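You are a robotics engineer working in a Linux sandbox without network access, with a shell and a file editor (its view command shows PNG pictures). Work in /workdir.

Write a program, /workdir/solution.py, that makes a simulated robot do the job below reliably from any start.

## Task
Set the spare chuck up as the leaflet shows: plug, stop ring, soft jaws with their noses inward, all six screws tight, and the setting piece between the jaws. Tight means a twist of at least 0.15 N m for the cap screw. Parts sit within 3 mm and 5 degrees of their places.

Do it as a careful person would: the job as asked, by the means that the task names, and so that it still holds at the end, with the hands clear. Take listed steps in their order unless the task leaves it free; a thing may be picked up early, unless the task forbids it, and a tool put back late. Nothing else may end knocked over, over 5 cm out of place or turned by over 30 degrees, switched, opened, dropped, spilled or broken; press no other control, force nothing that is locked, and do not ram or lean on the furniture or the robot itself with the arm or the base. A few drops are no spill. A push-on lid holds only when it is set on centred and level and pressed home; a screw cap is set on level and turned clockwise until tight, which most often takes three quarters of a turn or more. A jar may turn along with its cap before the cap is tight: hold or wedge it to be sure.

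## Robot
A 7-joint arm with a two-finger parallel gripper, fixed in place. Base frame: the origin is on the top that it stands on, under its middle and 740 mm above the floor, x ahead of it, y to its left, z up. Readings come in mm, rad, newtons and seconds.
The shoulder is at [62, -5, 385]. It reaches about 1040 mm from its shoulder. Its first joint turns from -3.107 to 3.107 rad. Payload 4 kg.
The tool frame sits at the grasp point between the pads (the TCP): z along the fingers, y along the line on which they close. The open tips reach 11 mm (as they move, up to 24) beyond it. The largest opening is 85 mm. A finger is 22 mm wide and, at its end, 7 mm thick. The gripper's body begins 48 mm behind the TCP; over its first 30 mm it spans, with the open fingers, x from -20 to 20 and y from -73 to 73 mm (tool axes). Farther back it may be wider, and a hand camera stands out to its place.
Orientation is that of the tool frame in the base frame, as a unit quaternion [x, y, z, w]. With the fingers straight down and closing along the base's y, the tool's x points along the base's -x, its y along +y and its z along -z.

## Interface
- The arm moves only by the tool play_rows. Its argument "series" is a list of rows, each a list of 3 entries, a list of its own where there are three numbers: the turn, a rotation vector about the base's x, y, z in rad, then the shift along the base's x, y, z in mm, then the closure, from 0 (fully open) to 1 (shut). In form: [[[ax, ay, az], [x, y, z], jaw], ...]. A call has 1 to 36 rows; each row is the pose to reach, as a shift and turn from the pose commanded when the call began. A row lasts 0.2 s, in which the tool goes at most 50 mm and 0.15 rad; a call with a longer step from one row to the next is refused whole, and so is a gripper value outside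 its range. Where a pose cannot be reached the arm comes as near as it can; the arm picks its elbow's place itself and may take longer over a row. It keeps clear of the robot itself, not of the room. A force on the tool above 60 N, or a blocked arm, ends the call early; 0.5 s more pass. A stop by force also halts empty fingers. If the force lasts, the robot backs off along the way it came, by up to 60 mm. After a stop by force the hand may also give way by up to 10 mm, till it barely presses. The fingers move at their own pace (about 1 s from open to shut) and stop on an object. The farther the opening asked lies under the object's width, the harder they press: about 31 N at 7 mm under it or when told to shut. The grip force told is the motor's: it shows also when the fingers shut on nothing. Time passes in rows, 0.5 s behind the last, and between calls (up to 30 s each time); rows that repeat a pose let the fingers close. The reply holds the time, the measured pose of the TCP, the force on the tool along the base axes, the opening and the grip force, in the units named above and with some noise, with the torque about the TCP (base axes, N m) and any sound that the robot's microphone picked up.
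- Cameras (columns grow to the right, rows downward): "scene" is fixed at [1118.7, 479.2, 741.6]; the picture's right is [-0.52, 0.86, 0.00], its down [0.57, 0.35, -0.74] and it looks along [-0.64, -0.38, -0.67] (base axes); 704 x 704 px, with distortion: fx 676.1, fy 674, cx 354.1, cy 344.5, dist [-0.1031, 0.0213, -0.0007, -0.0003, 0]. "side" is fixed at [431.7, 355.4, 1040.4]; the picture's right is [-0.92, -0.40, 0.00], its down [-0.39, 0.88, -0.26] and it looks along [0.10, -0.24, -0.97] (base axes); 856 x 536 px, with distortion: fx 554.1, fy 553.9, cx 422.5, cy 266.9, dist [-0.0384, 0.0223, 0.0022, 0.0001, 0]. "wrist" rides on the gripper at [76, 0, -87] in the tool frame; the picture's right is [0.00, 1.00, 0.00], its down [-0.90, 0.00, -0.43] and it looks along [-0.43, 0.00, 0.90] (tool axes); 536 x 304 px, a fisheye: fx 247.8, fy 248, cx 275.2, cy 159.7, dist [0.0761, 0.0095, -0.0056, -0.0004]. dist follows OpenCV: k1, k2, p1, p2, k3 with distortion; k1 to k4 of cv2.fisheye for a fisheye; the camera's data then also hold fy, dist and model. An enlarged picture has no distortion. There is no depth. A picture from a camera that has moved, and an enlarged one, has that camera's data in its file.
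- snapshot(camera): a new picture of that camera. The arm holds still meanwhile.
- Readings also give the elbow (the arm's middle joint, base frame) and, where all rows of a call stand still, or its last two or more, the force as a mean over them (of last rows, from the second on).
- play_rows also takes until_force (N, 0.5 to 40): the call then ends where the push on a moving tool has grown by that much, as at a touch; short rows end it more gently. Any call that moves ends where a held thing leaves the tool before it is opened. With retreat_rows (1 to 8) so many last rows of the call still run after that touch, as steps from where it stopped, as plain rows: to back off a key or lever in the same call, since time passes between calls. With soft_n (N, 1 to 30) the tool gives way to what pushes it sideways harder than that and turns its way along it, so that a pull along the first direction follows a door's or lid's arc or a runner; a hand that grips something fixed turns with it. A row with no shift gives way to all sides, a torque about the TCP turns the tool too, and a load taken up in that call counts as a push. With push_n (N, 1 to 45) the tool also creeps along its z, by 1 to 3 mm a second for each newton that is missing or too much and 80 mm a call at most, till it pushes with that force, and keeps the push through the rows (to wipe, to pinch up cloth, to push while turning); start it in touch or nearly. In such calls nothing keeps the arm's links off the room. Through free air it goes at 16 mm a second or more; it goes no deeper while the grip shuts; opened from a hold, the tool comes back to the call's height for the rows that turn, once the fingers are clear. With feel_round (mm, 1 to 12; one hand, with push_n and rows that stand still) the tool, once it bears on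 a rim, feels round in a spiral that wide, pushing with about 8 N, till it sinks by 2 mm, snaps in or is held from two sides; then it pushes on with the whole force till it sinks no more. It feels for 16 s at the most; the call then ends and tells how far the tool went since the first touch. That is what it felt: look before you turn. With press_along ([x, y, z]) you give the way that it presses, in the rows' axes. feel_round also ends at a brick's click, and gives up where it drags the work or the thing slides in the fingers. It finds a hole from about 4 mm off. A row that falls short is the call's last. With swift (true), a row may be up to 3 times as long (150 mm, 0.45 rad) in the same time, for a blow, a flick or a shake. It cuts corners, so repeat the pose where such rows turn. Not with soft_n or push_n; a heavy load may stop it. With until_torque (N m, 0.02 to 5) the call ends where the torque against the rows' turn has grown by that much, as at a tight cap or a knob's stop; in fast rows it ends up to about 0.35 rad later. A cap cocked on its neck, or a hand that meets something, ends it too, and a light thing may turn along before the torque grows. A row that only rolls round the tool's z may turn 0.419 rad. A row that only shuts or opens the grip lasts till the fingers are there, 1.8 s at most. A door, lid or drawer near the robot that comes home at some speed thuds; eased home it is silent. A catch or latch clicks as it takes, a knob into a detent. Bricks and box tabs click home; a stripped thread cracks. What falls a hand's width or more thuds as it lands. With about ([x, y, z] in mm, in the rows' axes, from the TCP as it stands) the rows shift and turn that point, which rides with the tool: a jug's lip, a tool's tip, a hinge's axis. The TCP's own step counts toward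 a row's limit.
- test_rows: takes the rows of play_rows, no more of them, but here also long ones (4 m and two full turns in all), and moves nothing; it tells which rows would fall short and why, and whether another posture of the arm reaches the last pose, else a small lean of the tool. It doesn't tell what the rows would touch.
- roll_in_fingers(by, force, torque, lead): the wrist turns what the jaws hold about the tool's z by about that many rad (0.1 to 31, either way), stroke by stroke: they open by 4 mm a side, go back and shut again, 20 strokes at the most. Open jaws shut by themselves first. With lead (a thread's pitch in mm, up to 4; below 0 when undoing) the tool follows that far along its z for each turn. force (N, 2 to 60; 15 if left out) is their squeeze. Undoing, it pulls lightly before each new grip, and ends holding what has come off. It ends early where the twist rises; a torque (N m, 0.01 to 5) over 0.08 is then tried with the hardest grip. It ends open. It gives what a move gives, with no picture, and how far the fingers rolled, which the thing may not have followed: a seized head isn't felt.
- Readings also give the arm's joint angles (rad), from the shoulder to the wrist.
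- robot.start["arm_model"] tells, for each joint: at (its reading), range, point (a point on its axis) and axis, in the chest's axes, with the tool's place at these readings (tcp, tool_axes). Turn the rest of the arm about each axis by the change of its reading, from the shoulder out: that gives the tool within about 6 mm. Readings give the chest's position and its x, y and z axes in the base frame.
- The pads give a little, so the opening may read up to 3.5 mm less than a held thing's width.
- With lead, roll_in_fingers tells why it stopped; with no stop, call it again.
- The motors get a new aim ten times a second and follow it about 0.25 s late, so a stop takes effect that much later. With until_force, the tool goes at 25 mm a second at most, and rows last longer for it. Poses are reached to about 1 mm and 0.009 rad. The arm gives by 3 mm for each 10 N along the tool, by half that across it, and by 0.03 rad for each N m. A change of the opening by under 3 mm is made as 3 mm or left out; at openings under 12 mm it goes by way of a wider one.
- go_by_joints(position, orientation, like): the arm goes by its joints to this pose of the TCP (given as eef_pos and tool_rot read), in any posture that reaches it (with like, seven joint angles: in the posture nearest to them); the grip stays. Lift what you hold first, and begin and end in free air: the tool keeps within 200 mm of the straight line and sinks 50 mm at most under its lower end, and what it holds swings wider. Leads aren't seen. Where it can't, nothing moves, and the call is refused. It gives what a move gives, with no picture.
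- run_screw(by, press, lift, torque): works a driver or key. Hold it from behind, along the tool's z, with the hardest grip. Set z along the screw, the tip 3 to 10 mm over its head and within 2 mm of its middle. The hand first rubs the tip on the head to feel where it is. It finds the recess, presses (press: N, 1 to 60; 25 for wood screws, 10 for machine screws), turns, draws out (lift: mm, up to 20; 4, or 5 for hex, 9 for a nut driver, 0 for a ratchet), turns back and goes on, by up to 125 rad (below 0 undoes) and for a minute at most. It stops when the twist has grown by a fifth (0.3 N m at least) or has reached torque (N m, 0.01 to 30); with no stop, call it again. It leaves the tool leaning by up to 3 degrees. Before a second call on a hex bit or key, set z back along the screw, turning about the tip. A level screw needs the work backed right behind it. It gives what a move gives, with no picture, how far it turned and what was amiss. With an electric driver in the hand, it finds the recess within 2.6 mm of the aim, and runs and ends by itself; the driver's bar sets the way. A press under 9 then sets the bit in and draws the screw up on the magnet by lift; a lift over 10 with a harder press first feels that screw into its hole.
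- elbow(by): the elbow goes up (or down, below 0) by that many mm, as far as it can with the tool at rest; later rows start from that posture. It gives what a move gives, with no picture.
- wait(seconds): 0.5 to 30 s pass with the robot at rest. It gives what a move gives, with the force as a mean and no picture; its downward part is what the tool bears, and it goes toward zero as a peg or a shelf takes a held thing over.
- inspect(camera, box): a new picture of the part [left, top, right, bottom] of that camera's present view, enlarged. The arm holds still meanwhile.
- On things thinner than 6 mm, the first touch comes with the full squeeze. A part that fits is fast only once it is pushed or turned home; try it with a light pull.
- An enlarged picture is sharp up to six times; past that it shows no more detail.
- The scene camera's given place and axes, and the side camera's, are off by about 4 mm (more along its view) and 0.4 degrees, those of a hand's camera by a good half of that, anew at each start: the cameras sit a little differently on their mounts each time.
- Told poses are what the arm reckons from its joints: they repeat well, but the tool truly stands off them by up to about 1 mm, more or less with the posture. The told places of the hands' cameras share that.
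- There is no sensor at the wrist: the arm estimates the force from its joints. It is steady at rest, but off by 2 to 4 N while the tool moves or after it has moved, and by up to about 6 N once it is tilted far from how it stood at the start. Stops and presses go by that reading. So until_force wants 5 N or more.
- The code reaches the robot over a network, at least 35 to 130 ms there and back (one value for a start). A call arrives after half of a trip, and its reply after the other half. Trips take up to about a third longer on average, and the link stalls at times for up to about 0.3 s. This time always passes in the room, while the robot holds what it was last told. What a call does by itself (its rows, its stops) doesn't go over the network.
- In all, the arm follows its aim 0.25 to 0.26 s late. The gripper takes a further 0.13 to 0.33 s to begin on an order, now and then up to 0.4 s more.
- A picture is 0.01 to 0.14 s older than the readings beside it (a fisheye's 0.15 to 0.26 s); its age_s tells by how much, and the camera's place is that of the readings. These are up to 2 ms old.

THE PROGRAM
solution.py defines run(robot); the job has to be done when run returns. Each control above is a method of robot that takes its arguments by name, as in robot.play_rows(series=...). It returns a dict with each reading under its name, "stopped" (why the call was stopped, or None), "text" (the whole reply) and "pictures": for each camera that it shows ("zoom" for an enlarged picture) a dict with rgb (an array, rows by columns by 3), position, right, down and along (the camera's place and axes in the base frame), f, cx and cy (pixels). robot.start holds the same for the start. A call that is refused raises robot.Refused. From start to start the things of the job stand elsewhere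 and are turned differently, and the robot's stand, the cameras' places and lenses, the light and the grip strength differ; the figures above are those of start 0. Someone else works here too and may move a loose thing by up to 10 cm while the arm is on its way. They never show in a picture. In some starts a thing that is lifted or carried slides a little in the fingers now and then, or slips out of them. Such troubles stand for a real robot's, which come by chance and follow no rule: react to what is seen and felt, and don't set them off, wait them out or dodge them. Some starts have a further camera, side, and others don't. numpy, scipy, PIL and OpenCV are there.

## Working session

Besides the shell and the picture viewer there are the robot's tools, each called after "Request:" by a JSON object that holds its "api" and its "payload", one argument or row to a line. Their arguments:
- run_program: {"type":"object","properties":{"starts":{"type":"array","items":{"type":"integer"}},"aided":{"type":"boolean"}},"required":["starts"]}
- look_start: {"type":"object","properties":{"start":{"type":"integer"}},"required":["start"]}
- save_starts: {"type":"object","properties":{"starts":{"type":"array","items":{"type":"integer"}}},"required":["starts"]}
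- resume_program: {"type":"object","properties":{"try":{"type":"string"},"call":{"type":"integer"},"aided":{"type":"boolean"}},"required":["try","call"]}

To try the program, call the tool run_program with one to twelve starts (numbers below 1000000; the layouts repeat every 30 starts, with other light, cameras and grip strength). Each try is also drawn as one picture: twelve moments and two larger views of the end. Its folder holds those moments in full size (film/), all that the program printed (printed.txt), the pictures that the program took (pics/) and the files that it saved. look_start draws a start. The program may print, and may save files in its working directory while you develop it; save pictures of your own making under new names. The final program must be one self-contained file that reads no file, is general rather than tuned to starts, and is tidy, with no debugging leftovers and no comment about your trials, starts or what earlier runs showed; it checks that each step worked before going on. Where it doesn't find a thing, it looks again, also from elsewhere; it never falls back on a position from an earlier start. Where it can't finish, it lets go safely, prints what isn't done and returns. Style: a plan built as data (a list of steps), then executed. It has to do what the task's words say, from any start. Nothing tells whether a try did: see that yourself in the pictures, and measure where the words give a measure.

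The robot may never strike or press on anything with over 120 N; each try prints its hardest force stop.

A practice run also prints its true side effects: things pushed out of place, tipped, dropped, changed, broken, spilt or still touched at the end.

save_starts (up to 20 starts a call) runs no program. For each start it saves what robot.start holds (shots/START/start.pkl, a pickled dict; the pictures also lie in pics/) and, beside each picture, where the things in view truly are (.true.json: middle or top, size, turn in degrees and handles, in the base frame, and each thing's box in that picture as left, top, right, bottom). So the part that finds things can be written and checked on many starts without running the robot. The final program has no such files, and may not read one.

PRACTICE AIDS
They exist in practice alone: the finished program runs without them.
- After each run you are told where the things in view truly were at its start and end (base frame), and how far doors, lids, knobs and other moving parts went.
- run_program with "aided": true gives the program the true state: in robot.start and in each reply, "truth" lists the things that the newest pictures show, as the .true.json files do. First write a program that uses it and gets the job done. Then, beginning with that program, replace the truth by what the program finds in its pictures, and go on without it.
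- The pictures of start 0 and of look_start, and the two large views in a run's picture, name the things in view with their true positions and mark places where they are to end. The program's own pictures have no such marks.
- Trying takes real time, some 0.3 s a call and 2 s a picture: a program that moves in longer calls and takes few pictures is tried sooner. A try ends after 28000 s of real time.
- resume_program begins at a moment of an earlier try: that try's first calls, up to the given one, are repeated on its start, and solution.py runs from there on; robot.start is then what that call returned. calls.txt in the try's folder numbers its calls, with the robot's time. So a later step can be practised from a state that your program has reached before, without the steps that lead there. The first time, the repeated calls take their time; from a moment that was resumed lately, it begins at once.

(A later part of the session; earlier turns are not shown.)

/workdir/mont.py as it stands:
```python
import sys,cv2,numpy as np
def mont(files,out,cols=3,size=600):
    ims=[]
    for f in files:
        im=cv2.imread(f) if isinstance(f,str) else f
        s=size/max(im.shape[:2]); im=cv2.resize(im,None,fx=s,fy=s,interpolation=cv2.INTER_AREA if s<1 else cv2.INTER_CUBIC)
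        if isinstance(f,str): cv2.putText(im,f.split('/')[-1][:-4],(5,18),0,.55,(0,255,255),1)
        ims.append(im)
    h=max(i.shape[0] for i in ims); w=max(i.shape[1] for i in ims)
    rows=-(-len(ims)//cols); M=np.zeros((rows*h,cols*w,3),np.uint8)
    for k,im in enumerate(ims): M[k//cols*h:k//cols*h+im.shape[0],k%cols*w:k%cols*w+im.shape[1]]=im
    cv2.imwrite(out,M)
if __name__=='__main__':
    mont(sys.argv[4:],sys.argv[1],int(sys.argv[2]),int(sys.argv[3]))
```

Request:
{"api": "run_program", "payload": {
  "starts": [2018,2043,2071,2105,2136,2169,2201,2234,2266,2299,2332,2367]
}}

```text
start 2018: the program ran to its end; ended at 1992 s after 819 calls; force stops 0; side effects: none; picture: runs/051_start2018/film.png
truly, at the start (base frame, mm): bore plug middle [856.0, 107.0, 15.0], turned 5.0 degrees; stop ring middle [826.0, -80.0, 8.0], turned 25.0 degrees; setting piece middle [164.0, 54.0, 20.0], turned 1.0 degrees; soft jaw middle [611.0, 130.0, 14.0], turned -20.0 degrees; soft jaw middle [742.0, 71.0, 14.0], turned -166.0 degrees; soft jaw middle [695.0, -87.0, 14.0], turned -40.0 degrees; cap screw middle [426.0, 173.0, 5.0], turned 19.0 degrees; cap screw middle [305.0, 133.0, 23.0], turned 0.0 degrees; cap screw middle [273.0, 133.0, 23.0], turned 0.0 degrees; cap screw middle [337.0, 97.0, 23.0], turned 0.0 degrees; cap screw middle [305.0, 97.0, 23.0], turned 0.0 degrees; cap screw middle [273.0, 97.0, 23.0], turned 0.0 degrees; t-handle hex key middle [320.0, -50.0, 64.0], turned 180.0 degrees; leaflet middle [539.0, -321.0, 133.0], turned -178.0 degrees
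truly, at the end (base frame, mm): bore plug middle [520.0, -10.0, 69.0], turned -175.0 degrees; stop ring middle [520.0, -10.0, 78.0], turned 4.0 degrees; setting piece middle [520.0, -10.0, 106.0], turned 12.0 degrees; soft jaw middle [570.0, 19.0, 93.0], turned 30.0 degrees; soft jaw middle [470.0, 19.0, 93.0], turned 150.0 degrees; soft jaw middle [520.0, -68.0, 93.0], turned -90.0 degrees; cap screw middle [584.0, 27.0, 89.0], turned 118.0 degrees; cap screw middle [456.0, 27.0, 89.0], turned -169.0 degrees; cap screw middle [520.0, -84.0, 89.0], turned 173.0 degrees; cap screw middle [560.0, 13.0, 89.0], turned -173.0 degrees; cap screw middle [480.0, 13.0, 89.0], turned -172.0 degrees; cap screw middle [520.0, -56.0, 89.0], turned -161.0 degrees; t-handle hex key middle [320.0, -50.0, 64.0], turned -180.0 degrees; leaflet middle [539.0, -321.0, 133.0], turned -178.0 degrees
Trying to set soft jaw 1, nose inward: the soft jaw slipped out of the fingers.
Trying to set soft jaw 1, nose inward: the soft jaw slipped out of the fingers.
The chuck is set up.

start 2043: the program ran to its end; ended at 3822 s after 1596 calls; force stops 0; side effects: none; picture: runs/051_start2043/film.png
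truly, at the start (base frame, mm): bore plug middle [208.0, -250.0, 15.0], turned 175.0 degrees; stop ring middle [175.0, -19.0, 8.0], turned 30.0 degrees; setting piece middle [840.0, -76.0, 20.0], turned 154.0 degrees; soft jaw middle [283.0, -213.0, 14.0], turned 179.0 degrees; soft jaw middle [366.0, -248.0, 14.0], turned 18.0 degrees; soft jaw middle [322.0, 7.0, 14.0], turned -150.0 degrees; cap screw middle [663.0, -233.0, 23.0], turned 180.0 degrees; cap screw middle [695.0, -233.0, 23.0], turned 180.0 degrees; cap screw middle [727.0, -233.0, 23.0], turned 180.0 degrees; cap screw middle [663.0, -197.0, 23.0], turned 180.0 degrees; cap screw middle [695.0, -197.0, 23.0], turned 180.0 degrees; cap screw middle [727.0, -197.0, 23.0], turned 180.0 degrees; t-handle hex key middle [680.0, -50.0, 64.0], turned 0.0 degrees
truly, at the end (base frame, mm): bore plug middle [480.0, -90.0, 69.0], turned -141.0 degrees; stop ring middle [480.0, -90.0, 78.0], turned 15.0 degrees; setting piece middle [840.0, -76.0, 20.0], turned 154.0 degrees; soft jaw middle [530.0, -119.0, 93.0], turned -30.0 degrees; soft jaw middle [430.0, -119.0, 93.0], turned -150.0 degrees; soft jaw middle [480.0, -32.0, 93.0], turned 90.0 degrees; cap screw middle [416.0, -127.0, 95.0], turned 179.0 degrees; cap screw middle [738.0, -148.0, 5.0], turned 167.0 degrees; cap screw middle [480.0, -44.0, 95.0], turned -164.0 degrees; cap screw middle [440.0, -113.0, 95.0], turned 178.0 degrees; cap screw middle [520.0, -113.0, 95.0], turned -180.0 degrees; cap screw middle [544.0, -127.0, 95.0], turned -106.0 degrees; t-handle hex key middle [680.0, -49.0, 64.0], turned -2.0 degrees; leaflet middle [518.0, 160.0, 133.0], turned -4.0 degrees
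Trying to set soft jaw 1, nose inward: the soft jaw slipped out of the fingers.
Trying to set soft jaw 1, nose inward: the soft jaw slipped out of the fingers.
Trying to set soft jaw 2, nose inward: the soft jaw slipped out of the fingers.
Trying to put in screw 4: the screw slipped out of the fingers.
Trying to put in screw 4: the fingers did not get hold of the screw.
Trying to put in screw 4: no screw was found that the hand can take.
Trying to put in screw 4: no screw was found that the hand can take.
Trying to put in screw 5: no screw was found that the hand can take.
Trying to put in screw 6: the screw slipped out of the fingers.
Trying to put in screw 6: the fingers did not get hold of the screw.
Trying to put in screw 6: the fingers did not get hold of the screw.
Trying to put in screw 6: the fingers did not get hold of the screw.
Trying to put in screw 6: the fingers did not get hold of the screw.
Trying to put in screw 6: the fingers did not get hold of the screw.
Trying to put in screw 6: the fingers did not get hold of the screw.
Trying to put in screw 6: the screw slipped out of the fingers.
Trying to put in screw 6: the screw slipped out of the fingers.
Trying to put in screw 6: the screw slipped out of the fingers.
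Not done: put in screw 6; take the key; tighten screw 1; tighten screw 2; tighten screw 3; tighten screw 4; tighten screw 5; tighten screw 6; put the key back in its stand; put the setting piece between the jaws; take the hand clear

start 2071: the program ran to its end; ended at 1286 s after 510 calls; force stops 0; side effects: none; picture: runs/051_start2071/film.png
truly, at the start (base frame, mm): bore plug middle [873.0, 65.0, 15.0], turned -63.0 degrees; stop ring middle [784.0, -107.0, 8.0], turned -15.0 degrees; setting piece middle [206.0, -95.0, 20.0], turned -38.0 degrees; soft jaw middle [719.0, 101.0, 14.0], turned 28.0 degrees; soft jaw middle [676.0, 10.0, 14.0], turned 166.0 degrees; soft jaw middle [702.0, -116.0, 14.0], turned -5.0 degrees; cap screw middle [337.0, 133.0, 23.0], turned 0.0 degrees; cap screw middle [305.0, 133.0, 23.0], turned 0.0 degrees; cap screw middle [273.0, 133.0, 23.0], turned 0.0 degrees; cap screw middle [337.0, 97.0, 23.0], turned 0.0 degrees; cap screw middle [305.0, 97.0, 23.0], turned 0.0 degrees; cap screw middle [273.0, 97.0, 23.0], turned 0.0 degrees; leaflet middle [562.0, -273.0, 133.0], turned -175.0 degrees; t-handle hex key middle [320.0, -50.0, 64.0], turned 180.0 degrees
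truly, at the end (base frame, mm): bore plug middle [520.0, -10.0, 69.0], turned 97.0 degrees; stop ring middle [520.0, -10.0, 78.0], turned -38.0 degrees; setting piece middle [520.0, -10.0, 106.0], turned 3.0 degrees; soft jaw middle [570.0, 19.0, 93.0], turned 30.0 degrees; soft jaw middle [470.0, 19.0, 93.0], turned 150.0 degrees; soft jaw middle [520.0, -68.0, 93.0], turned -90.0 degrees; cap screw middle [584.0, 27.0, 89.0], turned -177.0 degrees; cap screw middle [456.0, 27.0, 89.0], turned 176.0 degrees; cap screw middle [520.0, -84.0, 89.0], turned -169.0 degrees; cap screw middle [560.0, 13.0, 89.0], turned -177.0 degrees; cap screw middle [480.0, 13.0, 89.0], turned 174.0 degrees; cap screw middle [520.0, -56.0, 89.0], turned 160.0 degrees; t-handle hex key middle [321.0, -51.0, 64.0], turned -180.0 degrees; leaflet middle [562.0, -273.0, 133.0], turned -175.0 degrees
The chuck is set up.

start 2105: the program ran to its end; ended at 1278 s after 506 calls; force stops 0; side effects: none; picture: runs/051_start2105/film.png
truly, at the start (base frame, mm): bore plug middle [515.0, 651.0, 15.0], turned 69.0 degrees; stop ring middle [607.0, 506.0, 8.0], turned 3.0 degrees; setting piece middle [176.0, 121.0, 20.0], turned 24.0 degrees; soft jaw middle [427.0, 537.0, 14.0], turned 26.0 degrees; soft jaw middle [505.0, 509.0, 14.0], turned -140.0 degrees; soft jaw middle [590.0, 380.0, 14.0], turned -134.0 degrees; cap screw middle [180.0, 297.0, 23.0], turned 45.0 degrees; cap screw middle [157.0, 274.0, 23.0], turned 45.0 degrees; cap screw middle [134.0, 252.0, 23.0], turned 45.0 degrees; cap screw middle [205.0, 271.0, 23.0], turned 45.0 degrees; cap screw middle [182.0, 249.0, 23.0], turned 45.0 degrees; cap screw middle [160.0, 226.0, 23.0], turned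 45.0 degrees; t-handle hex key middle [297.0, 155.0, 64.0], turned -135.0 degrees
truly, at the end (base frame, mm): bore plug middle [410.0, 325.0, 69.0], turned -102.0 degrees; stop ring middle [410.0, 325.0, 78.0], turned -28.0 degrees; setting piece middle [410.0, 325.0, 106.0], turned 53.0 degrees; soft jaw middle [354.0, 310.0, 93.0], turned -165.0 degrees; soft jaw middle [451.0, 284.0, 93.0], turned -45.0 degrees; soft jaw middle [425.0, 381.0, 93.0], turned 75.0 degrees; cap screw middle [429.0, 397.0, 89.0], turned -122.0 degrees; cap screw middle [339.0, 306.0, 89.0], turned -126.0 degrees; cap screw middle [463.0, 273.0, 89.0], turned -143.0 degrees; cap screw middle [422.0, 370.0, 89.0], turned -144.0 degrees; cap screw middle [366.0, 313.0, 89.0], turned -123.0 degrees; cap screw middle [443.0, 293.0, 89.0], turned -130.0 degrees; t-handle hex key middle [297.0, 156.0, 64.0], turned -135.0 degrees; leaflet middle [684.0, 180.0, 133.0], turned -136.0 degrees
The chuck is set up.

start 2136: the program ran to its end; ended at 1289 s after 515 calls; force stops 0; side effects: none; picture: runs/051_start2136/film.png
truly, at the start (base frame, mm): bore plug middle [866.0, 82.0, 15.0], turned -11.0 degrees; stop ring middle [836.0, -82.0, 8.0], turned 117.0 degrees; setting piece middle [163.0, -102.0, 20.0], turned -23.0 degrees; soft jaw middle [586.0, 170.0, 14.0], turned -11.0 degrees; soft jaw middle [736.0, 106.0, 14.0], turned -180.0 degrees; soft jaw middle [739.0, -24.0, 14.0], turned 30.0 degrees; cap screw middle [337.0, 133.0, 23.0], turned 0.0 degrees; cap screw middle [305.0, 133.0, 23.0], turned 0.0 degrees; cap screw middle [273.0, 133.0, 23.0], turned 0.0 degrees; cap screw middle [337.0, 97.0, 23.0], turned 0.0 degrees; cap screw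 middle [305.0, 97.0, 23.0], turned 0.0 degrees; cap screw middle [273.0, 97.0, 23.0], turned 0.0 degrees
truly, at the end (base frame, mm): bore plug middle [520.0, -10.0, 69.0], turned 142.0 degrees; stop ring middle [520.0, -10.0, 78.0], turned 0.0 degrees; setting piece middle [520.0, -10.0, 106.0], turned 16.0 degrees; soft jaw middle [470.0, 19.0, 93.0], turned 150.0 degrees; soft jaw middle [570.0, 19.0, 93.0], turned 30.0 degrees; soft jaw middle [520.0, -68.0, 93.0], turned -90.0 degrees; cap screw middle [584.0, 27.0, 89.0], turned -161.0 degrees; cap screw middle [456.0, 27.0, 89.0], turned -168.0 degrees; cap screw middle [520.0, -84.0, 89.0], turned 172.0 degrees; cap screw middle [560.0, 13.0, 89.0], turned -177.0 degrees; cap screw middle [480.0, 13.0, 89.0], turned -162.0 degrees; cap screw middle [520.0, -56.0, 89.0], turned -166.0 degrees; t-handle hex key middle [320.0, -50.0, 64.0], turned -180.0 degrees; leaflet middle [443.0, -256.0, 133.0], turned 167.0 degrees
The chuck is set up.

start 2169: the program ran to its end; ended at 1325 s after 534 calls; force stops 0; side effects: none; picture: runs/051_start2169/film.png
truly, at the start (base frame, mm): bore plug middle [851.0, 99.0, 15.0], turned 74.0 degrees; stop ring middle [842.0, -14.0, 8.0], turned -10.0 degrees; setting piece middle [159.0, 53.0, 20.0], turned -8.0 degrees; soft jaw middle [663.0, 136.0, 14.0], turned 35.0 degrees; soft jaw middle [730.0, 57.0, 14.0], turned -154.0 degrees; soft jaw middle [720.0, -60.0, 14.0], turned -9.0 degrees; cap screw middle [337.0, 133.0, 23.0], turned 0.0 degrees; cap screw middle [305.0, 133.0, 23.0], turned 0.0 degrees; cap screw middle [273.0, 133.0, 23.0], turned 0.0 degrees; cap screw middle [337.0, 97.0, 23.0], turned 0.0 degrees; cap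 screw middle [305.0, 97.0, 23.0], turned 0.0 degrees; cap screw middle [273.0, 97.0, 23.0], turned 0.0 degrees; t-handle hex key middle [320.0, -50.0, 64.0], turned 180.0 degrees
truly, at the end (base frame, mm): bore plug middle [520.0, -10.0, 69.0], turned 69.0 degrees; stop ring middle [520.0, -10.0, 78.0], turned 176.0 degrees; setting piece middle [520.0, -10.0, 106.0], turned -1.0 degrees; soft jaw middle [470.0, 19.0, 93.0], turned 150.0 degrees; soft jaw middle [570.0, 19.0, 93.0], turned 30.0 degrees; soft jaw middle [520.0, -68.0, 93.0], turned -90.0 degrees; cap screw middle [584.0, 27.0, 89.0], turned -179.0 degrees; cap screw middle [456.0, 27.0, 89.0], turned -173.0 degrees; cap screw middle [520.0, -84.0, 89.0], turned 171.0 degrees; cap screw middle [560.0, 13.0, 89.0], turned 175.0 degrees; cap screw middle [480.0, 13.0, 89.0], turned -174.0 degrees; cap screw middle [520.0, -56.0, 89.0], turned 177.0 degrees; t-handle hex key middle [320.0, -50.0, 64.0], turned -179.0 degrees; leaflet middle [620.0, -273.0, 133.0], turned 174.0 degrees
The chuck is set up.

start 2201: the program ran to its end; ended at 1814 s after 749 calls; force stops 0; side effects: none; picture: runs/051_start2201/film.png
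truly, at the start (base frame, mm): bore plug middle [824.0, 84.0, 15.0], turned -10.0 degrees; stop ring middle [839.0, -6.0, 8.0], turned -99.0 degrees; setting piece middle [246.0, 40.0, 20.0], turned -2.0 degrees; soft jaw middle [638.0, 117.0, 14.0], turned -13.0 degrees; soft jaw middle [745.0, 15.0, 14.0], turned -87.0 degrees; soft jaw middle [728.0, -78.0, 14.0], turned -15.0 degrees; cap screw middle [337.0, 133.0, 23.0], turned 0.0 degrees; cap screw middle [305.0, 133.0, 23.0], turned 0.0 degrees; cap screw middle [273.0, 133.0, 23.0], turned 0.0 degrees; cap screw middle [337.0, 97.0, 23.0], turned 0.0 degrees; cap screw middle [305.0, 97.0, 23.0], turned 0.0 degrees; cap screw middle [273.0, 97.0, 23.0], turned 0.0 degrees; t-handle hex key middle [320.0, -50.0, 64.0], turned 180.0 degrees
truly, at the end (base frame, mm): bore plug middle [520.0, -10.0, 69.0], turned -13.0 degrees; stop ring middle [520.0, -10.0, 78.0], turned -135.0 degrees; setting piece middle [520.0, -9.0, 106.0], turned 0.0 degrees; soft jaw middle [520.0, -68.0, 93.0], turned -90.0 degrees; soft jaw middle [570.0, 19.0, 93.0], turned 30.0 degrees; soft jaw middle [470.0, 19.0, 93.0], turned 150.0 degrees; cap screw middle [584.0, 27.0, 89.0], turned 177.0 degrees; cap screw middle [456.0, 27.0, 89.0], turned 176.0 degrees; cap screw middle [520.0, -84.0, 89.0], turned 178.0 degrees; cap screw middle [560.0, 13.0, 89.0], turned 176.0 degrees; cap screw middle [480.0, 13.0, 89.0], turned -169.0 degrees; cap screw middle [520.0, -56.0, 89.0], turned 177.0 degrees; t-handle hex key middle [320.0, -50.0, 64.0], turned -180.0 degrees; leaflet middle [607.0, -275.0, 133.0], turned -173.0 degrees
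Trying to set soft jaw 3, nose inward: the soft jaw slipped out of the fingers.
The chuck is set up.

start 2234: the program ran to its end; ended at 1312 s after 522 calls; force stops 0; side effects: none; picture: runs/051_start2234/film.png
truly, at the start (base frame, mm): bore plug middle [445.0, 679.0, 15.0], turned 42.0 degrees; stop ring middle [575.0, 647.0, 8.0], turned 48.0 degrees; setting piece middle [195.0, 130.0, 20.0], turned 43.0 degrees; soft jaw middle [323.0, 619.0, 14.0], turned 60.0 degrees; soft jaw middle [401.0, 558.0, 14.0], turned -117.0 degrees; soft jaw middle [500.0, 514.0, 14.0], turned -171.0 degrees; cap screw middle [109.0, 368.0, 23.0], turned 45.0 degrees; cap screw middle [86.0, 345.0, 23.0], turned 45.0 degrees; cap screw middle [64.0, 322.0, 23.0], turned 45.0 degrees; cap screw middle [134.0, 342.0, 23.0], turned 45.0 degrees; cap screw middle [112.0, 320.0, 23.0], turned 45.0 degrees; cap screw middle [89.0, 297.0, 23.0], turned 45.0 degrees; leaflet middle [538.0, 210.0, 133.0], turned -119.0 degrees; t-handle hex key middle [226.0, 226.0, 64.0], turned -135.0 degrees; jaw blank carton middle [258.0, -173.0, 42.0], turned -140.0 degrees
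truly, at the end (base frame, mm): bore plug middle [339.0, 396.0, 69.0], turned 41.0 degrees; stop ring middle [340.0, 396.0, 78.0], turned -121.0 degrees; setting piece middle [339.0, 396.0, 106.0], turned 74.0 degrees; soft jaw middle [381.0, 355.0, 93.0], turned -45.0 degrees; soft jaw middle [284.0, 381.0, 93.0], turned -165.0 degrees; soft jaw middle [354.0, 452.0, 93.0], turned 75.0 degrees; cap screw middle [359.0, 467.0, 89.0], turned -128.0 degrees; cap screw middle [268.0, 377.0, 89.0], turned -139.0 degrees; cap screw middle [392.0, 344.0, 89.0], turned 129.0 degrees; cap screw middle [351.0, 440.0, 89.0], turned -124.0 degrees; cap screw middle [295.0, 384.0, 89.0], turned -125.0 degrees; cap screw middle [372.0, 363.0, 89.0], turned -124.0 degrees; t-handle hex key middle [227.0, 227.0, 64.0], turned -136.0 degrees; leaflet middle [538.0, 210.0, 133.0], turned -119.0 degrees
The chuck is set up.

start 2266: the program ran to its end; ended at 1729 s after 737 calls; force stops 0; side effects: none; picture: runs/051_start2266/film.png
truly, at the start (base frame, mm): bore plug middle [835.0, 144.0, 15.0], turned -5.0 degrees; stop ring middle [869.0, -41.0, 8.0], turned 31.0 degrees; setting piece middle [185.0, -106.0, 20.0], turned -29.0 degrees; soft jaw middle [690.0, 175.0, 14.0], turned -1.0 degrees; soft jaw middle [719.0, 32.0, 14.0], turned -3.0 degrees; soft jaw middle [751.0, -76.0, 14.0], turned 10.0 degrees; cap screw middle [337.0, 133.0, 23.0], turned 0.0 degrees; cap screw middle [305.0, 133.0, 23.0], turned 0.0 degrees; cap screw middle [273.0, 133.0, 23.0], turned 0.0 degrees; cap screw middle [337.0, 97.0, 23.0], turned 0.0 degrees; cap screw middle [305.0, 97.0, 23.0], turned 0.0 degrees; cap screw middle [273.0, 97.0, 23.0], turned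 0.0 degrees; leaflet middle [513.0, -239.0, 133.0], turned -173.0 degrees; t-handle hex key middle [320.0, -50.0, 64.0], turned 180.0 degrees
truly, at the end (base frame, mm): bore plug middle [520.0, -10.0, 69.0], turned -171.0 degrees; stop ring middle [520.0, -10.0, 78.0], turned -99.0 degrees; setting piece middle [520.0, -10.0, 106.0], turned 22.0 degrees; soft jaw middle [520.0, -68.0, 93.0], turned -90.0 degrees; soft jaw middle [570.0, 19.0, 93.0], turned 30.0 degrees; soft jaw middle [470.0, 19.0, 93.0], turned 150.0 degrees; cap screw middle [584.0, 27.0, 89.0], turned -172.0 degrees; cap screw middle [456.0, 27.0, 89.0], turned -175.0 degrees; cap screw middle [520.0, -84.0, 89.0], turned 177.0 degrees; cap screw middle [560.0, 13.0, 89.0], turned 88.0 degrees; cap screw middle [480.0, 13.0, 89.0], turned -168.0 degrees; cap screw middle [520.0, -56.0, 89.0], turned -170.0 degrees; t-handle hex key middle [320.0, -50.0, 64.0], turned 180.0 degrees; leaflet middle [513.0, -239.0, 133.0], turned -173.0 degrees
Trying to put in screw 1: the screw slipped out of the fingers.
The chuck is set up.

start 2299: the program ran to its end; ended at 1326 s after 537 calls; force stops 0; side effects: none; picture: runs/051_start2299/film.png
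truly, at the start (base frame, mm): bore plug middle [835.0, 65.0, 15.0], turned 22.0 degrees; stop ring middle [877.0, -22.0, 8.0], turned -5.0 degrees; setting piece middle [174.0, 55.0, 20.0], turned -32.0 degrees; soft jaw middle [736.0, 155.0, 14.0], turned 18.0 degrees; soft jaw middle [683.0, 50.0, 14.0], turned -145.0 degrees; soft jaw middle [678.0, -27.0, 14.0], turned 134.0 degrees; cap screw middle [337.0, 133.0, 23.0], turned 0.0 degrees; cap screw middle [305.0, 133.0, 23.0], turned 0.0 degrees; cap screw middle [273.0, 133.0, 23.0], turned 0.0 degrees; cap screw middle [337.0, 97.0, 23.0], turned 0.0 degrees; cap screw middle [305.0, 97.0, 23.0], turned 0.0 degrees; cap screw middle [273.0, 97.0, 23.0], turned 0.0 degrees
truly, at the end (base frame, mm): bore plug middle [520.0, -10.0, 69.0], turned 15.0 degrees; stop ring middle [520.0, -10.0, 78.0], turned -171.0 degrees; setting piece middle [519.0, -11.0, 106.0], turned -19.0 degrees; soft jaw middle [520.0, -68.0, 93.0], turned -90.0 degrees; soft jaw middle [470.0, 19.0, 93.0], turned 150.0 degrees; soft jaw middle [570.0, 19.0, 93.0], turned 30.0 degrees; cap screw middle [584.0, 27.0, 89.0], turned -178.0 degrees; cap screw middle [456.0, 27.0, 89.0], turned -168.0 degrees; cap screw middle [520.0, -84.0, 89.0], turned 174.0 degrees; cap screw middle [560.0, 13.0, 89.0], turned -178.0 degrees; cap screw middle [480.0, 13.0, 89.0], turned -166.0 degrees; cap screw middle [520.0, -56.0, 89.0], turned -170.0 degrees; t-handle hex key middle [320.0, -50.0, 64.0], turned -180.0 degrees; leaflet middle [603.0, -272.0, 133.0], turned 173.0 degrees
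Trying to set soft jaw 2, nose inward: the fingers did not get hold of the soft jaw.
The chuck is set up.

start 2332: the program ran to its end; ended at 1473 s after 622 calls; force stops 0; side effects: none; picture: runs/051_start2332/film.png
truly, at the start (base frame, mm): bore plug middle [864.0, 77.0, 15.0], turned -140.0 degrees; stop ring middle [870.0, -63.0, 8.0], turned -37.0 degrees; setting piece middle [220.0, -1.0, 20.0], turned -3.0 degrees; soft jaw middle [733.0, 119.0, 14.0], turned 23.0 degrees; soft jaw middle [726.0, 40.0, 14.0], turned 62.0 degrees; soft jaw middle [745.0, -58.0, 14.0], turned -142.0 degrees; cap screw middle [337.0, 133.0, 23.0], turned 0.0 degrees; cap screw middle [305.0, 133.0, 23.0], turned 0.0 degrees; cap screw middle [273.0, 133.0, 23.0], turned 0.0 degrees; cap screw middle [337.0, 97.0, 23.0], turned 0.0 degrees; cap screw middle [305.0, 97.0, 23.0], turned 0.0 degrees; cap screw middle [273.0, 97.0, 23.0], turned 0.0 degrees; leaflet middle [429.0, -262.0, 133.0], turned 174.0 degrees; t-handle hex key middle [320.0, -50.0, 64.0], turned 180.0 degrees
truly, at the end (base frame, mm): bore plug middle [520.0, -10.0, 69.0], turned -139.0 degrees; stop ring middle [520.0, -10.0, 78.0], turned -157.0 degrees; setting piece middle [520.0, -10.0, 106.0], turned 26.0 degrees; soft jaw middle [470.0, 19.0, 93.0], turned 150.0 degrees; soft jaw middle [570.0, 19.0, 93.0], turned 30.0 degrees; soft jaw middle [520.0, -68.0, 93.0], turned -90.0 degrees; cap screw middle [584.0, 27.0, 89.0], turned -171.0 degrees; cap screw middle [456.0, 27.0, 89.0], turned -177.0 degrees; cap screw middle [520.0, -84.0, 89.0], turned 178.0 degrees; cap screw middle [560.0, 13.0, 89.0], turned -179.0 degrees; cap screw middle [480.0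, 13.0, 89.0], turned -174.0 degrees; cap screw middle [520.0, -56.0, 89.0], turned -169.0 degrees; t-handle hex key middle [320.0, -50.0, 64.0], turned -180.0 degrees; leaflet middle [429.0, -262.0, 133.0], turned 174.0 degrees
The chuck is set up.

start 2367: the program ran to its end; ended at 1867 s after 782 calls; force stops 0; side effects: none; picture: runs/051_start2367/film.png
truly, at the start (base frame, mm): bore plug middle [906.0, 53.0, 15.0], turned 95.0 degrees; stop ring middle [842.0, -110.0, 8.0], turned 34.0 degrees; setting piece middle [216.0, -101.0, 20.0], turned -6.0 degrees; soft jaw middle [711.0, 139.0, 14.0], turned -29.0 degrees; soft jaw middle [672.0, 79.0, 14.0], turned -177.0 degrees; soft jaw middle [749.0, 57.0, 14.0], turned -9.0 degrees; cap screw middle [337.0, 133.0, 23.0], turned 0.0 degrees; cap screw middle [305.0, 133.0, 23.0], turned 0.0 degrees; cap screw middle [273.0, 133.0, 23.0], turned 0.0 degrees; cap screw middle [337.0, 97.0, 23.0], turned 0.0 degrees; cap screw middle [305.0, 97.0, 23.0], turned 0.0 degrees; cap screw middle [273.0, 97.0, 23.0], turned 0.0 degrees; t-handle hex key middle [320.0, -50.0, 64.0], turned 180.0 degrees
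truly, at the end (base frame, mm): bore plug middle [521.0, -10.0, 69.0], turned -44.0 degrees; stop ring middle [520.0, -10.0, 78.0], turned -82.0 degrees; setting piece middle [216.0, -101.0, 20.0], turned -6.0 degrees; soft jaw middle [470.0, 19.0, 93.0], turned 150.0 degrees; soft jaw middle [570.0, 19.0, 93.0], turned 30.0 degrees; soft jaw middle [520.0, -68.0, 93.0], turned -90.0 degrees; cap screw middle [584.0, 27.0, 89.0], turned -153.0 degrees; cap screw middle [456.0, 27.0, 89.0], turned -160.0 degrees; cap screw middle [399.0, -199.0, 5.0], turned -75.0 degrees; cap screw middle [560.0, 13.0, 89.0], turned 140.0 degrees; cap screw middle [480.0, 13.0, 89.0], turned -167.0 degrees; cap screw middle [520.0, -56.0, 89.0], turned 177.0 degrees; t-handle hex key middle [319.0, -49.0, 64.0], turned 0.0 degrees; leaflet middle [630.0, -319.0, 133.0], turned -177.0 degrees; jaw blank carton middle [60.0, -355.0, 42.0], turned 175.0 degrees
Trying to put the plug in the bore: the plug slipped out of the fingers.
Trying to put the stop ring on the plug: the stop ring slipped out of the fingers.
Trying to set soft jaw 3, nose inward: the soft jaw slipped out of the fingers.
Trying to put in screw 1: the screw slipped out of the fingers.
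Trying to tighten screw 5: the key slipped out of the fingers.
Trying to tighten screw 6: the key's tip meets nothing.
Trying to tighten screw 6: the key's tip meets nothing.
Trying to tighten screw 6: the key's tip meets nothing.
Trying to tighten screw 6: the key's tip meets nothing.
Trying to tighten screw 6: the key's tip meets nothing.
Trying to tighten screw 6: the key's tip meets nothing.
Trying to tighten screw 6: the key's tip meets nothing.
Trying to tighten screw 6: the key's tip meets nothing.
Trying to tighten screw 6: the key's tip meets nothing.
Trying to tighten screw 6: the key's tip meets nothing.
Not done: tighten screw 6; put the key back in its stand; put the setting piece between the jaws; take the hand clear
```

```bash
cd /workdir && R=runs/051_start2367; ls $R/pics | grep -v json | tr '\n' ' ' | cut -c1-1400; echo; awk '$1>=225 && $1<=400' $R/calls.txt | awk '{printf "%s:%s:%s ", $1,int($2),substr($4,1,2)} END{print ""}'; grep -n "def shank_shows" -A14 solution.py
```

```text
000_scene.png 000_side.png 000_wrist.png 004_zoom.png 008_zoom.png 012_zoom.png 016_zoom.png 020_zoom.png 021_zoom.png 025_zoom.png 026_zoom.png 030_zoom.png 043_zoom.png 044_zoom.png 048_zoom.png 060_zoom.png 066_zoom.png 070_zoom.png 083_zoom.png 084_zoom.png 088_zoom.png 099_zoom.png 104_zoom.png 108_zoom.png 118_zoom.png 123_zoom.png 128_zoom.png 138_zoom.png 143_zoom.png 148_zoom.png 159_zoom.png 160_zoom.png 163_zoom.png 173_zoom.png 179_zoom.png 183_zoom.png 194_zoom.png 195_zoom.png 196_zoom.png 197_zoom.png 198_zoom.png 199_zoom.png 201_zoom.png 202_zoom.png 203_zoom.png 208_zoom.png 218_zoom.png 227_zoom.png 238_zoom.png 248_zoom.png 257_zoom.png 262_zoom.png 266_zoom.png 275_zoom.png 280_zoom.png 284_zoom.png 293_zoom.png 298_zoom.png 301_zoom.png 310_zoom.png 315_zoom.png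 318_zoom.png 327_zoom.png 332_zoom.png 336_zoom.png 349_zoom.png 352_zoom.png 359_zoom.png 363_zoom.png 599_zoom.png 600_zoom.png 601_zoom.png 605_zoom.png 618_zoom.png 627_zoom.png 650_zoom.png 654_zoom.png 663_zoom.png 671_zoom.png 674_zoom.png 719_zoom.png 722_zoom.png 732_zoom.png 736_zoom.png 746_zoom.png 749_zoom.png 759_zoom.png 762_zoom.png 773_zoom.png 776_zoom.png 786_zoom.png 789_zoom.png 799_zoom.png 802_zoom.png 813_zoom.png 816_zoom.png 826_zoom.png 829_zoom.png 

225:434:pl 226:436:pl 227:437:pl 228:437:in 229:440:go 230:441:pl 231:441:in 232:444:pl 233:446:pl 234:447:pl 235:448:pl 236:451:go 237:452:pl 238:454:go 239:455:pl 240:455:in 241:456:pl 242:459:pl 243:460:pl 244:461:pl 245:461:in 246:464:go 247:466:pl 248:466:in 249:469:pl 250:470:pl 251:471:pl 252:473:go 253:474:go 254:475:pl 255:477:go 256:478:pl 257:478:in 258:479:pl 259:482:pl 260:483:pl 261:484:pl 262:484:in 263:487:go 264:488:pl 265:488:in 266:491:pl 267:492:pl 268:494:pl 269:495:go 270:497:pl 271:498:go 272:499:pl 273:499:in 274:501:pl 275:503:pl 276:505:pl 277:506:pl 278:506:in 279:508:go 280:510:pl 281:510:in 282:513:pl 283:514:pl 284:515:pl 285:518:go 286:519:pl 287:521:go 288:522:pl 289:522:in 290:524:pl 291:526:pl 292:527:pl 293:528:pl 294:528:in 295:532:go 296:533:pl 297:534:pl 298:534:in 299:537:pl 300:538:pl 301:539:pl 302:541:pl 303:544:go 304:545:pl 305:547:go 306:548:wa 307:549:pl 308:550:pl 309:551:pl 310:551:in 311:554:go 312:555:pl 313:555:in 314:558:pl 315:560:pl 316:561:pl 317:562:pl 318:565:go 319:566:wa 320:566:in 321:576:go 322:577:wa 323:577:in 324:579:pl 325:582:go 326:584:pl 327:586:pl 328:587:pl 329:589:pl 330:591:pl 331:592:pl 332:594:pl 333:596:pl 334:597:pl 335:599:pl 336:600:pl 337:603:pl 338:605:pl 339:611:pl 340:618:pl 341:620:pl 342:622:pl 343:628:pl 344:635:pl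 345:637:pl 346:639:pl 347:645:pl 348:652:pl 349:654:pl 350:656:pl 351:662:pl 352:669:pl 353:671:pl 354:673:pl 355:679:pl 356:686:pl 357:688:pl 358:690:pl 359:696:pl 360:704:pl 361:705:pl 362:707:pl 363:712:pl 364:713:pl 365:714:pl 366:715:pl 367:717:pl 368:725:go 369:727:pl 370:729:pl 371:730:pl 372:732:pl 373:734:pl 374:741:pl 375:748:pl 376:750:pl 377:751:pl 378:758:pl 379:765:pl 380:767:pl 381:768:pl 382:775:pl 383:782:pl 384:784:pl 385:785:pl 386:792:pl 387:799:pl 388:801:pl 389:802:pl 390:804:pl 391:807:pl 392:808:pl 393:810:pl 394:811:pl 395:818:pl 396:825:pl 397:827:pl 398:828:pl 399:835:pl 400:842:pl 
965:def shank_shows(view, place, screens):
966-    """Whether something dark lies across the bright jaw round the head of a screw that should stand in it."""
967-    points = carry(place, circle(30 * Z, 11, 36)[0])
968-    points = points[in_sight(view, points, [*SCREW.bodies(place), *screens])]
969-    if len(points) < 12:
970-        return False
971-    tones = np.sort(sample(view.tones, view.project(points)).mean(axis=-1).ravel())
972-    return tones[1] < 0.47 * np.median(tones)
973-
974-
975-def anchor(sighting):
976-    return carry(sighting.pose, sighting.stance.anchor)
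977-
978-
979-def edge_peaks(view, stance, centre, reach, bodies):
```

View /workdir/runs/051_start2367/film.png

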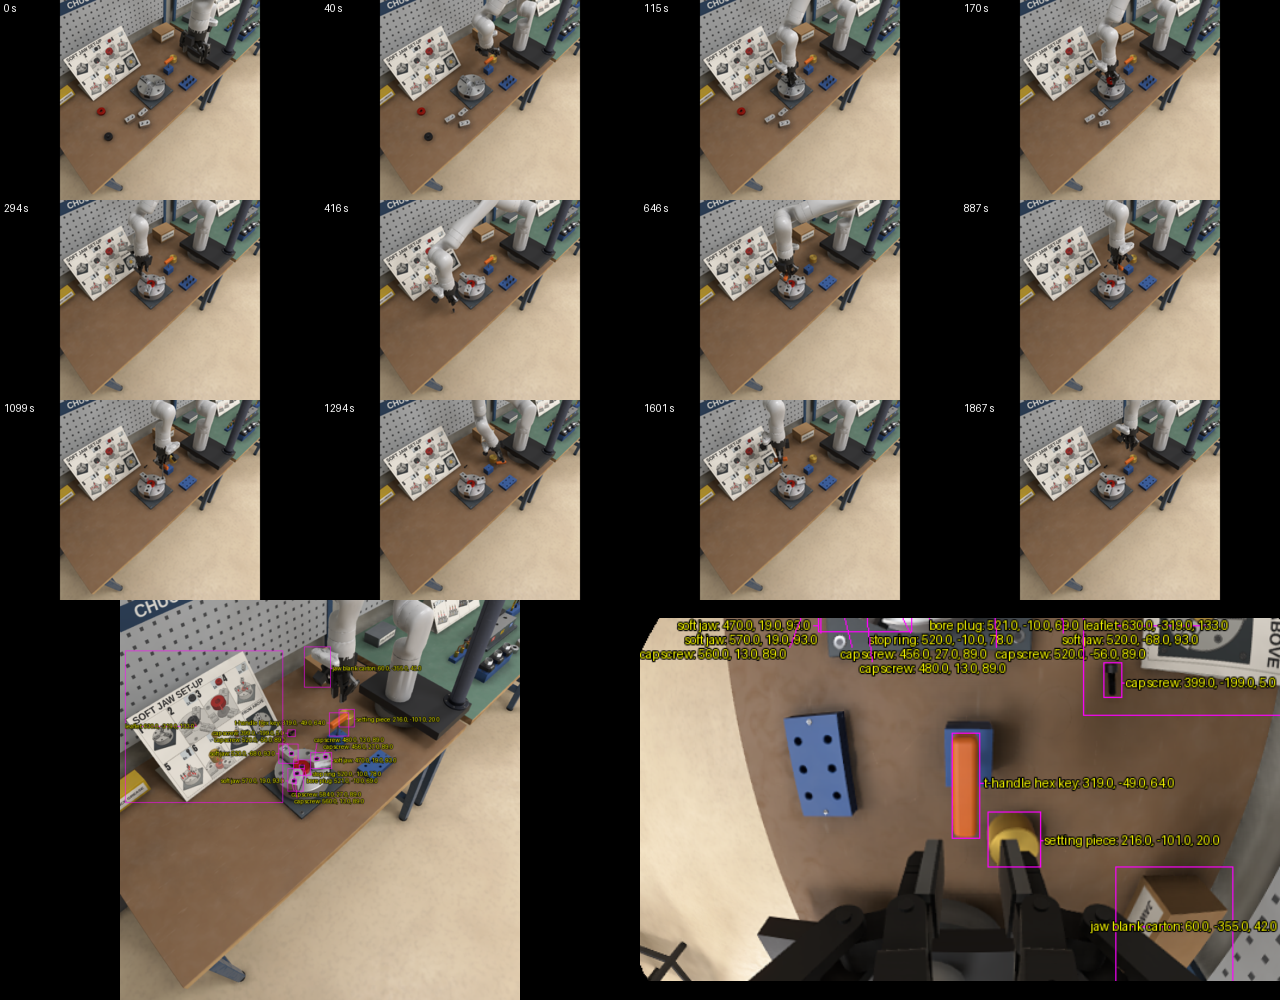

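```bash
cd /workdir && R=runs/051_start2367/pics; python mont.py tmp/m1.png 4 320 $R/301_zoom.png $R/318_zoom.png $R/336_zoom.png $R/349_zoom.png; cat $R/349_zoom.json | head -c 600; echo; grep -n "def refine" -A48 solution.py; grep -n "^SCREW = " -A3 solution.py; grep -n "^JAW = " -A6 solution.py; grep -n "_FIT" solution.py | head -2; grep -n "JAW_TOP" solution.py | head -1
```

```text
{"position": [586.9, -108.4, 310.6], "right": [-0.2576, -0.9663, 0.006], "down": [-0.8712, 0.235, 0.4311], "along": [-0.418, 0.1058, -0.9022], "f": 1656.2, "cx": 317.9, "cy": 479.7, "age_s": 0.21}
535:def refine(view, shape, guess, freedom=ON_A_TOP, axes=np.eye(3), screens=(), reaches=(2.0, 1.2, 0.7, 0.5)):
536-    """Fits the shape's edges to the picture. Freedom: how far it may shift along and turn about the axes."""
537-    pivot = carry(guess, shape.middle)
538-    scale = view.scale(pivot)
539-    grain = max(1.0, 3.0 / scale)
540-    change, quality = np.zeros(6), 0.0
541-
542-    def moved(by):
543-        return shifted(turned(guess, axes @ by[3:], pivot), axes @ by[:3])
544-
545-    def misses(by):
546-        return ((view.project(carry(moved(by), points[found])) - pixels[found]) * normals[found]).sum(axis=1) / scale
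547-
548-    for reach in reaches:
549-        place = moved(change)
550-        points, tangents = shape.visible(place, view.eye, [*view.screens, *screens])
551-        if len(points) < 20:
552-            return Fit(place, 0.0)
553-        pixels, normals, found = view.nearest_edges(carry(place, points), tangents @ place[:3, :3].T, reach * grain)
554-        change = least_squares(lambda by: np.append(softened(misses(by), 0.25 * reach * grain), 0.4 * by / freedom), change,
555-                               x_scale=[1, 1, 1, 0.03, 0.03, 0.03], max_nfev=8).x
556-        quality = (np.abs(misses(change)) < 0.25 * grain).sum() / len(points)
557-    return Fit(moved(change), quality)
558-
559-
560-def best_fit(fits):
561-    return max(fits, key=lambda fit: fit.quality)
562-
563-# ---------------------------------------------------------------- the arm
564-
565-FINGERS_DOWN = np.diag([-1.0, 1.0, -1.0])
566-POLE, POLE_GAP = np.array([-50, 165, 0]), 130.0    # the pole on the robot's stand, and how far the links keep from its axis
567-ROBOT_STAND = [box((-112, -127, 66), (112, 217, 102)), lathe((112, 0), (112, 70), sides=16),
568-               lathe((52, 100), (52, 440), sides=12) + (60, 0, 0), lathe((55, 100), (55, 1200), sides=12) + POLE]
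569-
570-
571-def tip_reach(opening):
572-    """How far the finger tips stand beyond the TCP; they swing on links of 57 mm."""
573-    return np.sqrt(57.15 ** 2 - (opening / 2 - 5) ** 2) - 32.7
574-
575-
576-def hand_axes(yaw, tilt=0.0):
577-    """Fingers down and the camera looking along yaw; a tilt leans the fingers to the camera's side."""
578-    return rot(yaw * Z) @ FINGERS_DOWN @ rot(tilt * Y)
579-
580-
581-def skin(low, high, spacing):
582-    """Points on the faces of a box."""
583-    ticks = [np.linspace(a, b, int(np.ceil(abs(b - a) / spacing)) + 1) for a, b in zip(low, high)]
303:SCREW = Shape([lathe((6.5, 25), (6.5, 32.7), sides=32), lathe((3, 0), (4, 1), (4, 25), sides=24)],
304-              [circle((0, 0, 33), 3.3, 18)], spacing=1.0)
305-PIECE = Shape([lathe((26.25, 0), (27.75, 1.5), (27.75, 38.5), (26.25, 40))], symmetry=X)
306-KEY = Shape([rounded_box((-37.8, -8.85, 94), (37.8, 8.85, 116), 4.3), lathe((3.46, 0), (3.46, 94), sides=6)],
301:JAW = Shape([prism([(x, side * y) for x, y in ((29.85, 14.85), (-21.9, 14.85), (-29.85, 6.9)) for side in (1, -1)], 0.15, 27.85)],
302-            [circle((x, 0, 28), 7.8) for x in JAW_HOLES], [circle((x, 0, 0), 4.5, 16) for x in JAW_HOLES])
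303-SCREW = Shape([lathe((6.5, 25), (6.5, 32.7), sides=32), lathe((3, 0), (4, 1), (4, 25), sides=24)],
304-              [circle((0, 0, 33), 3.3, 18)], spacing=1.0)
305-PIECE = Shape([lathe((26.25, 0), (27.75, 1.5), (27.75, 38.5), (26.25, 40))], symmetry=X)
306-KEY = Shape([rounded_box((-37.8, -8.85, 94), (37.8, 8.85, 116), 4.3), lathe((3.46, 0), (3.46, 94), sides=6)],
307-            creases=False, symmetry=Z)
824:SURE_FIT, FAIR_FIT = 0.65, 0.45                    # shares of a thing's edges that a close picture shows in their places
908:    if stance is SCREW_IN_BLOCK and fit.quality < SURE_FIT:
264:FACE, MASTER_TOP, JAW_TOP = 70.0, 79.0, 107.0      # heights on the chuck
```

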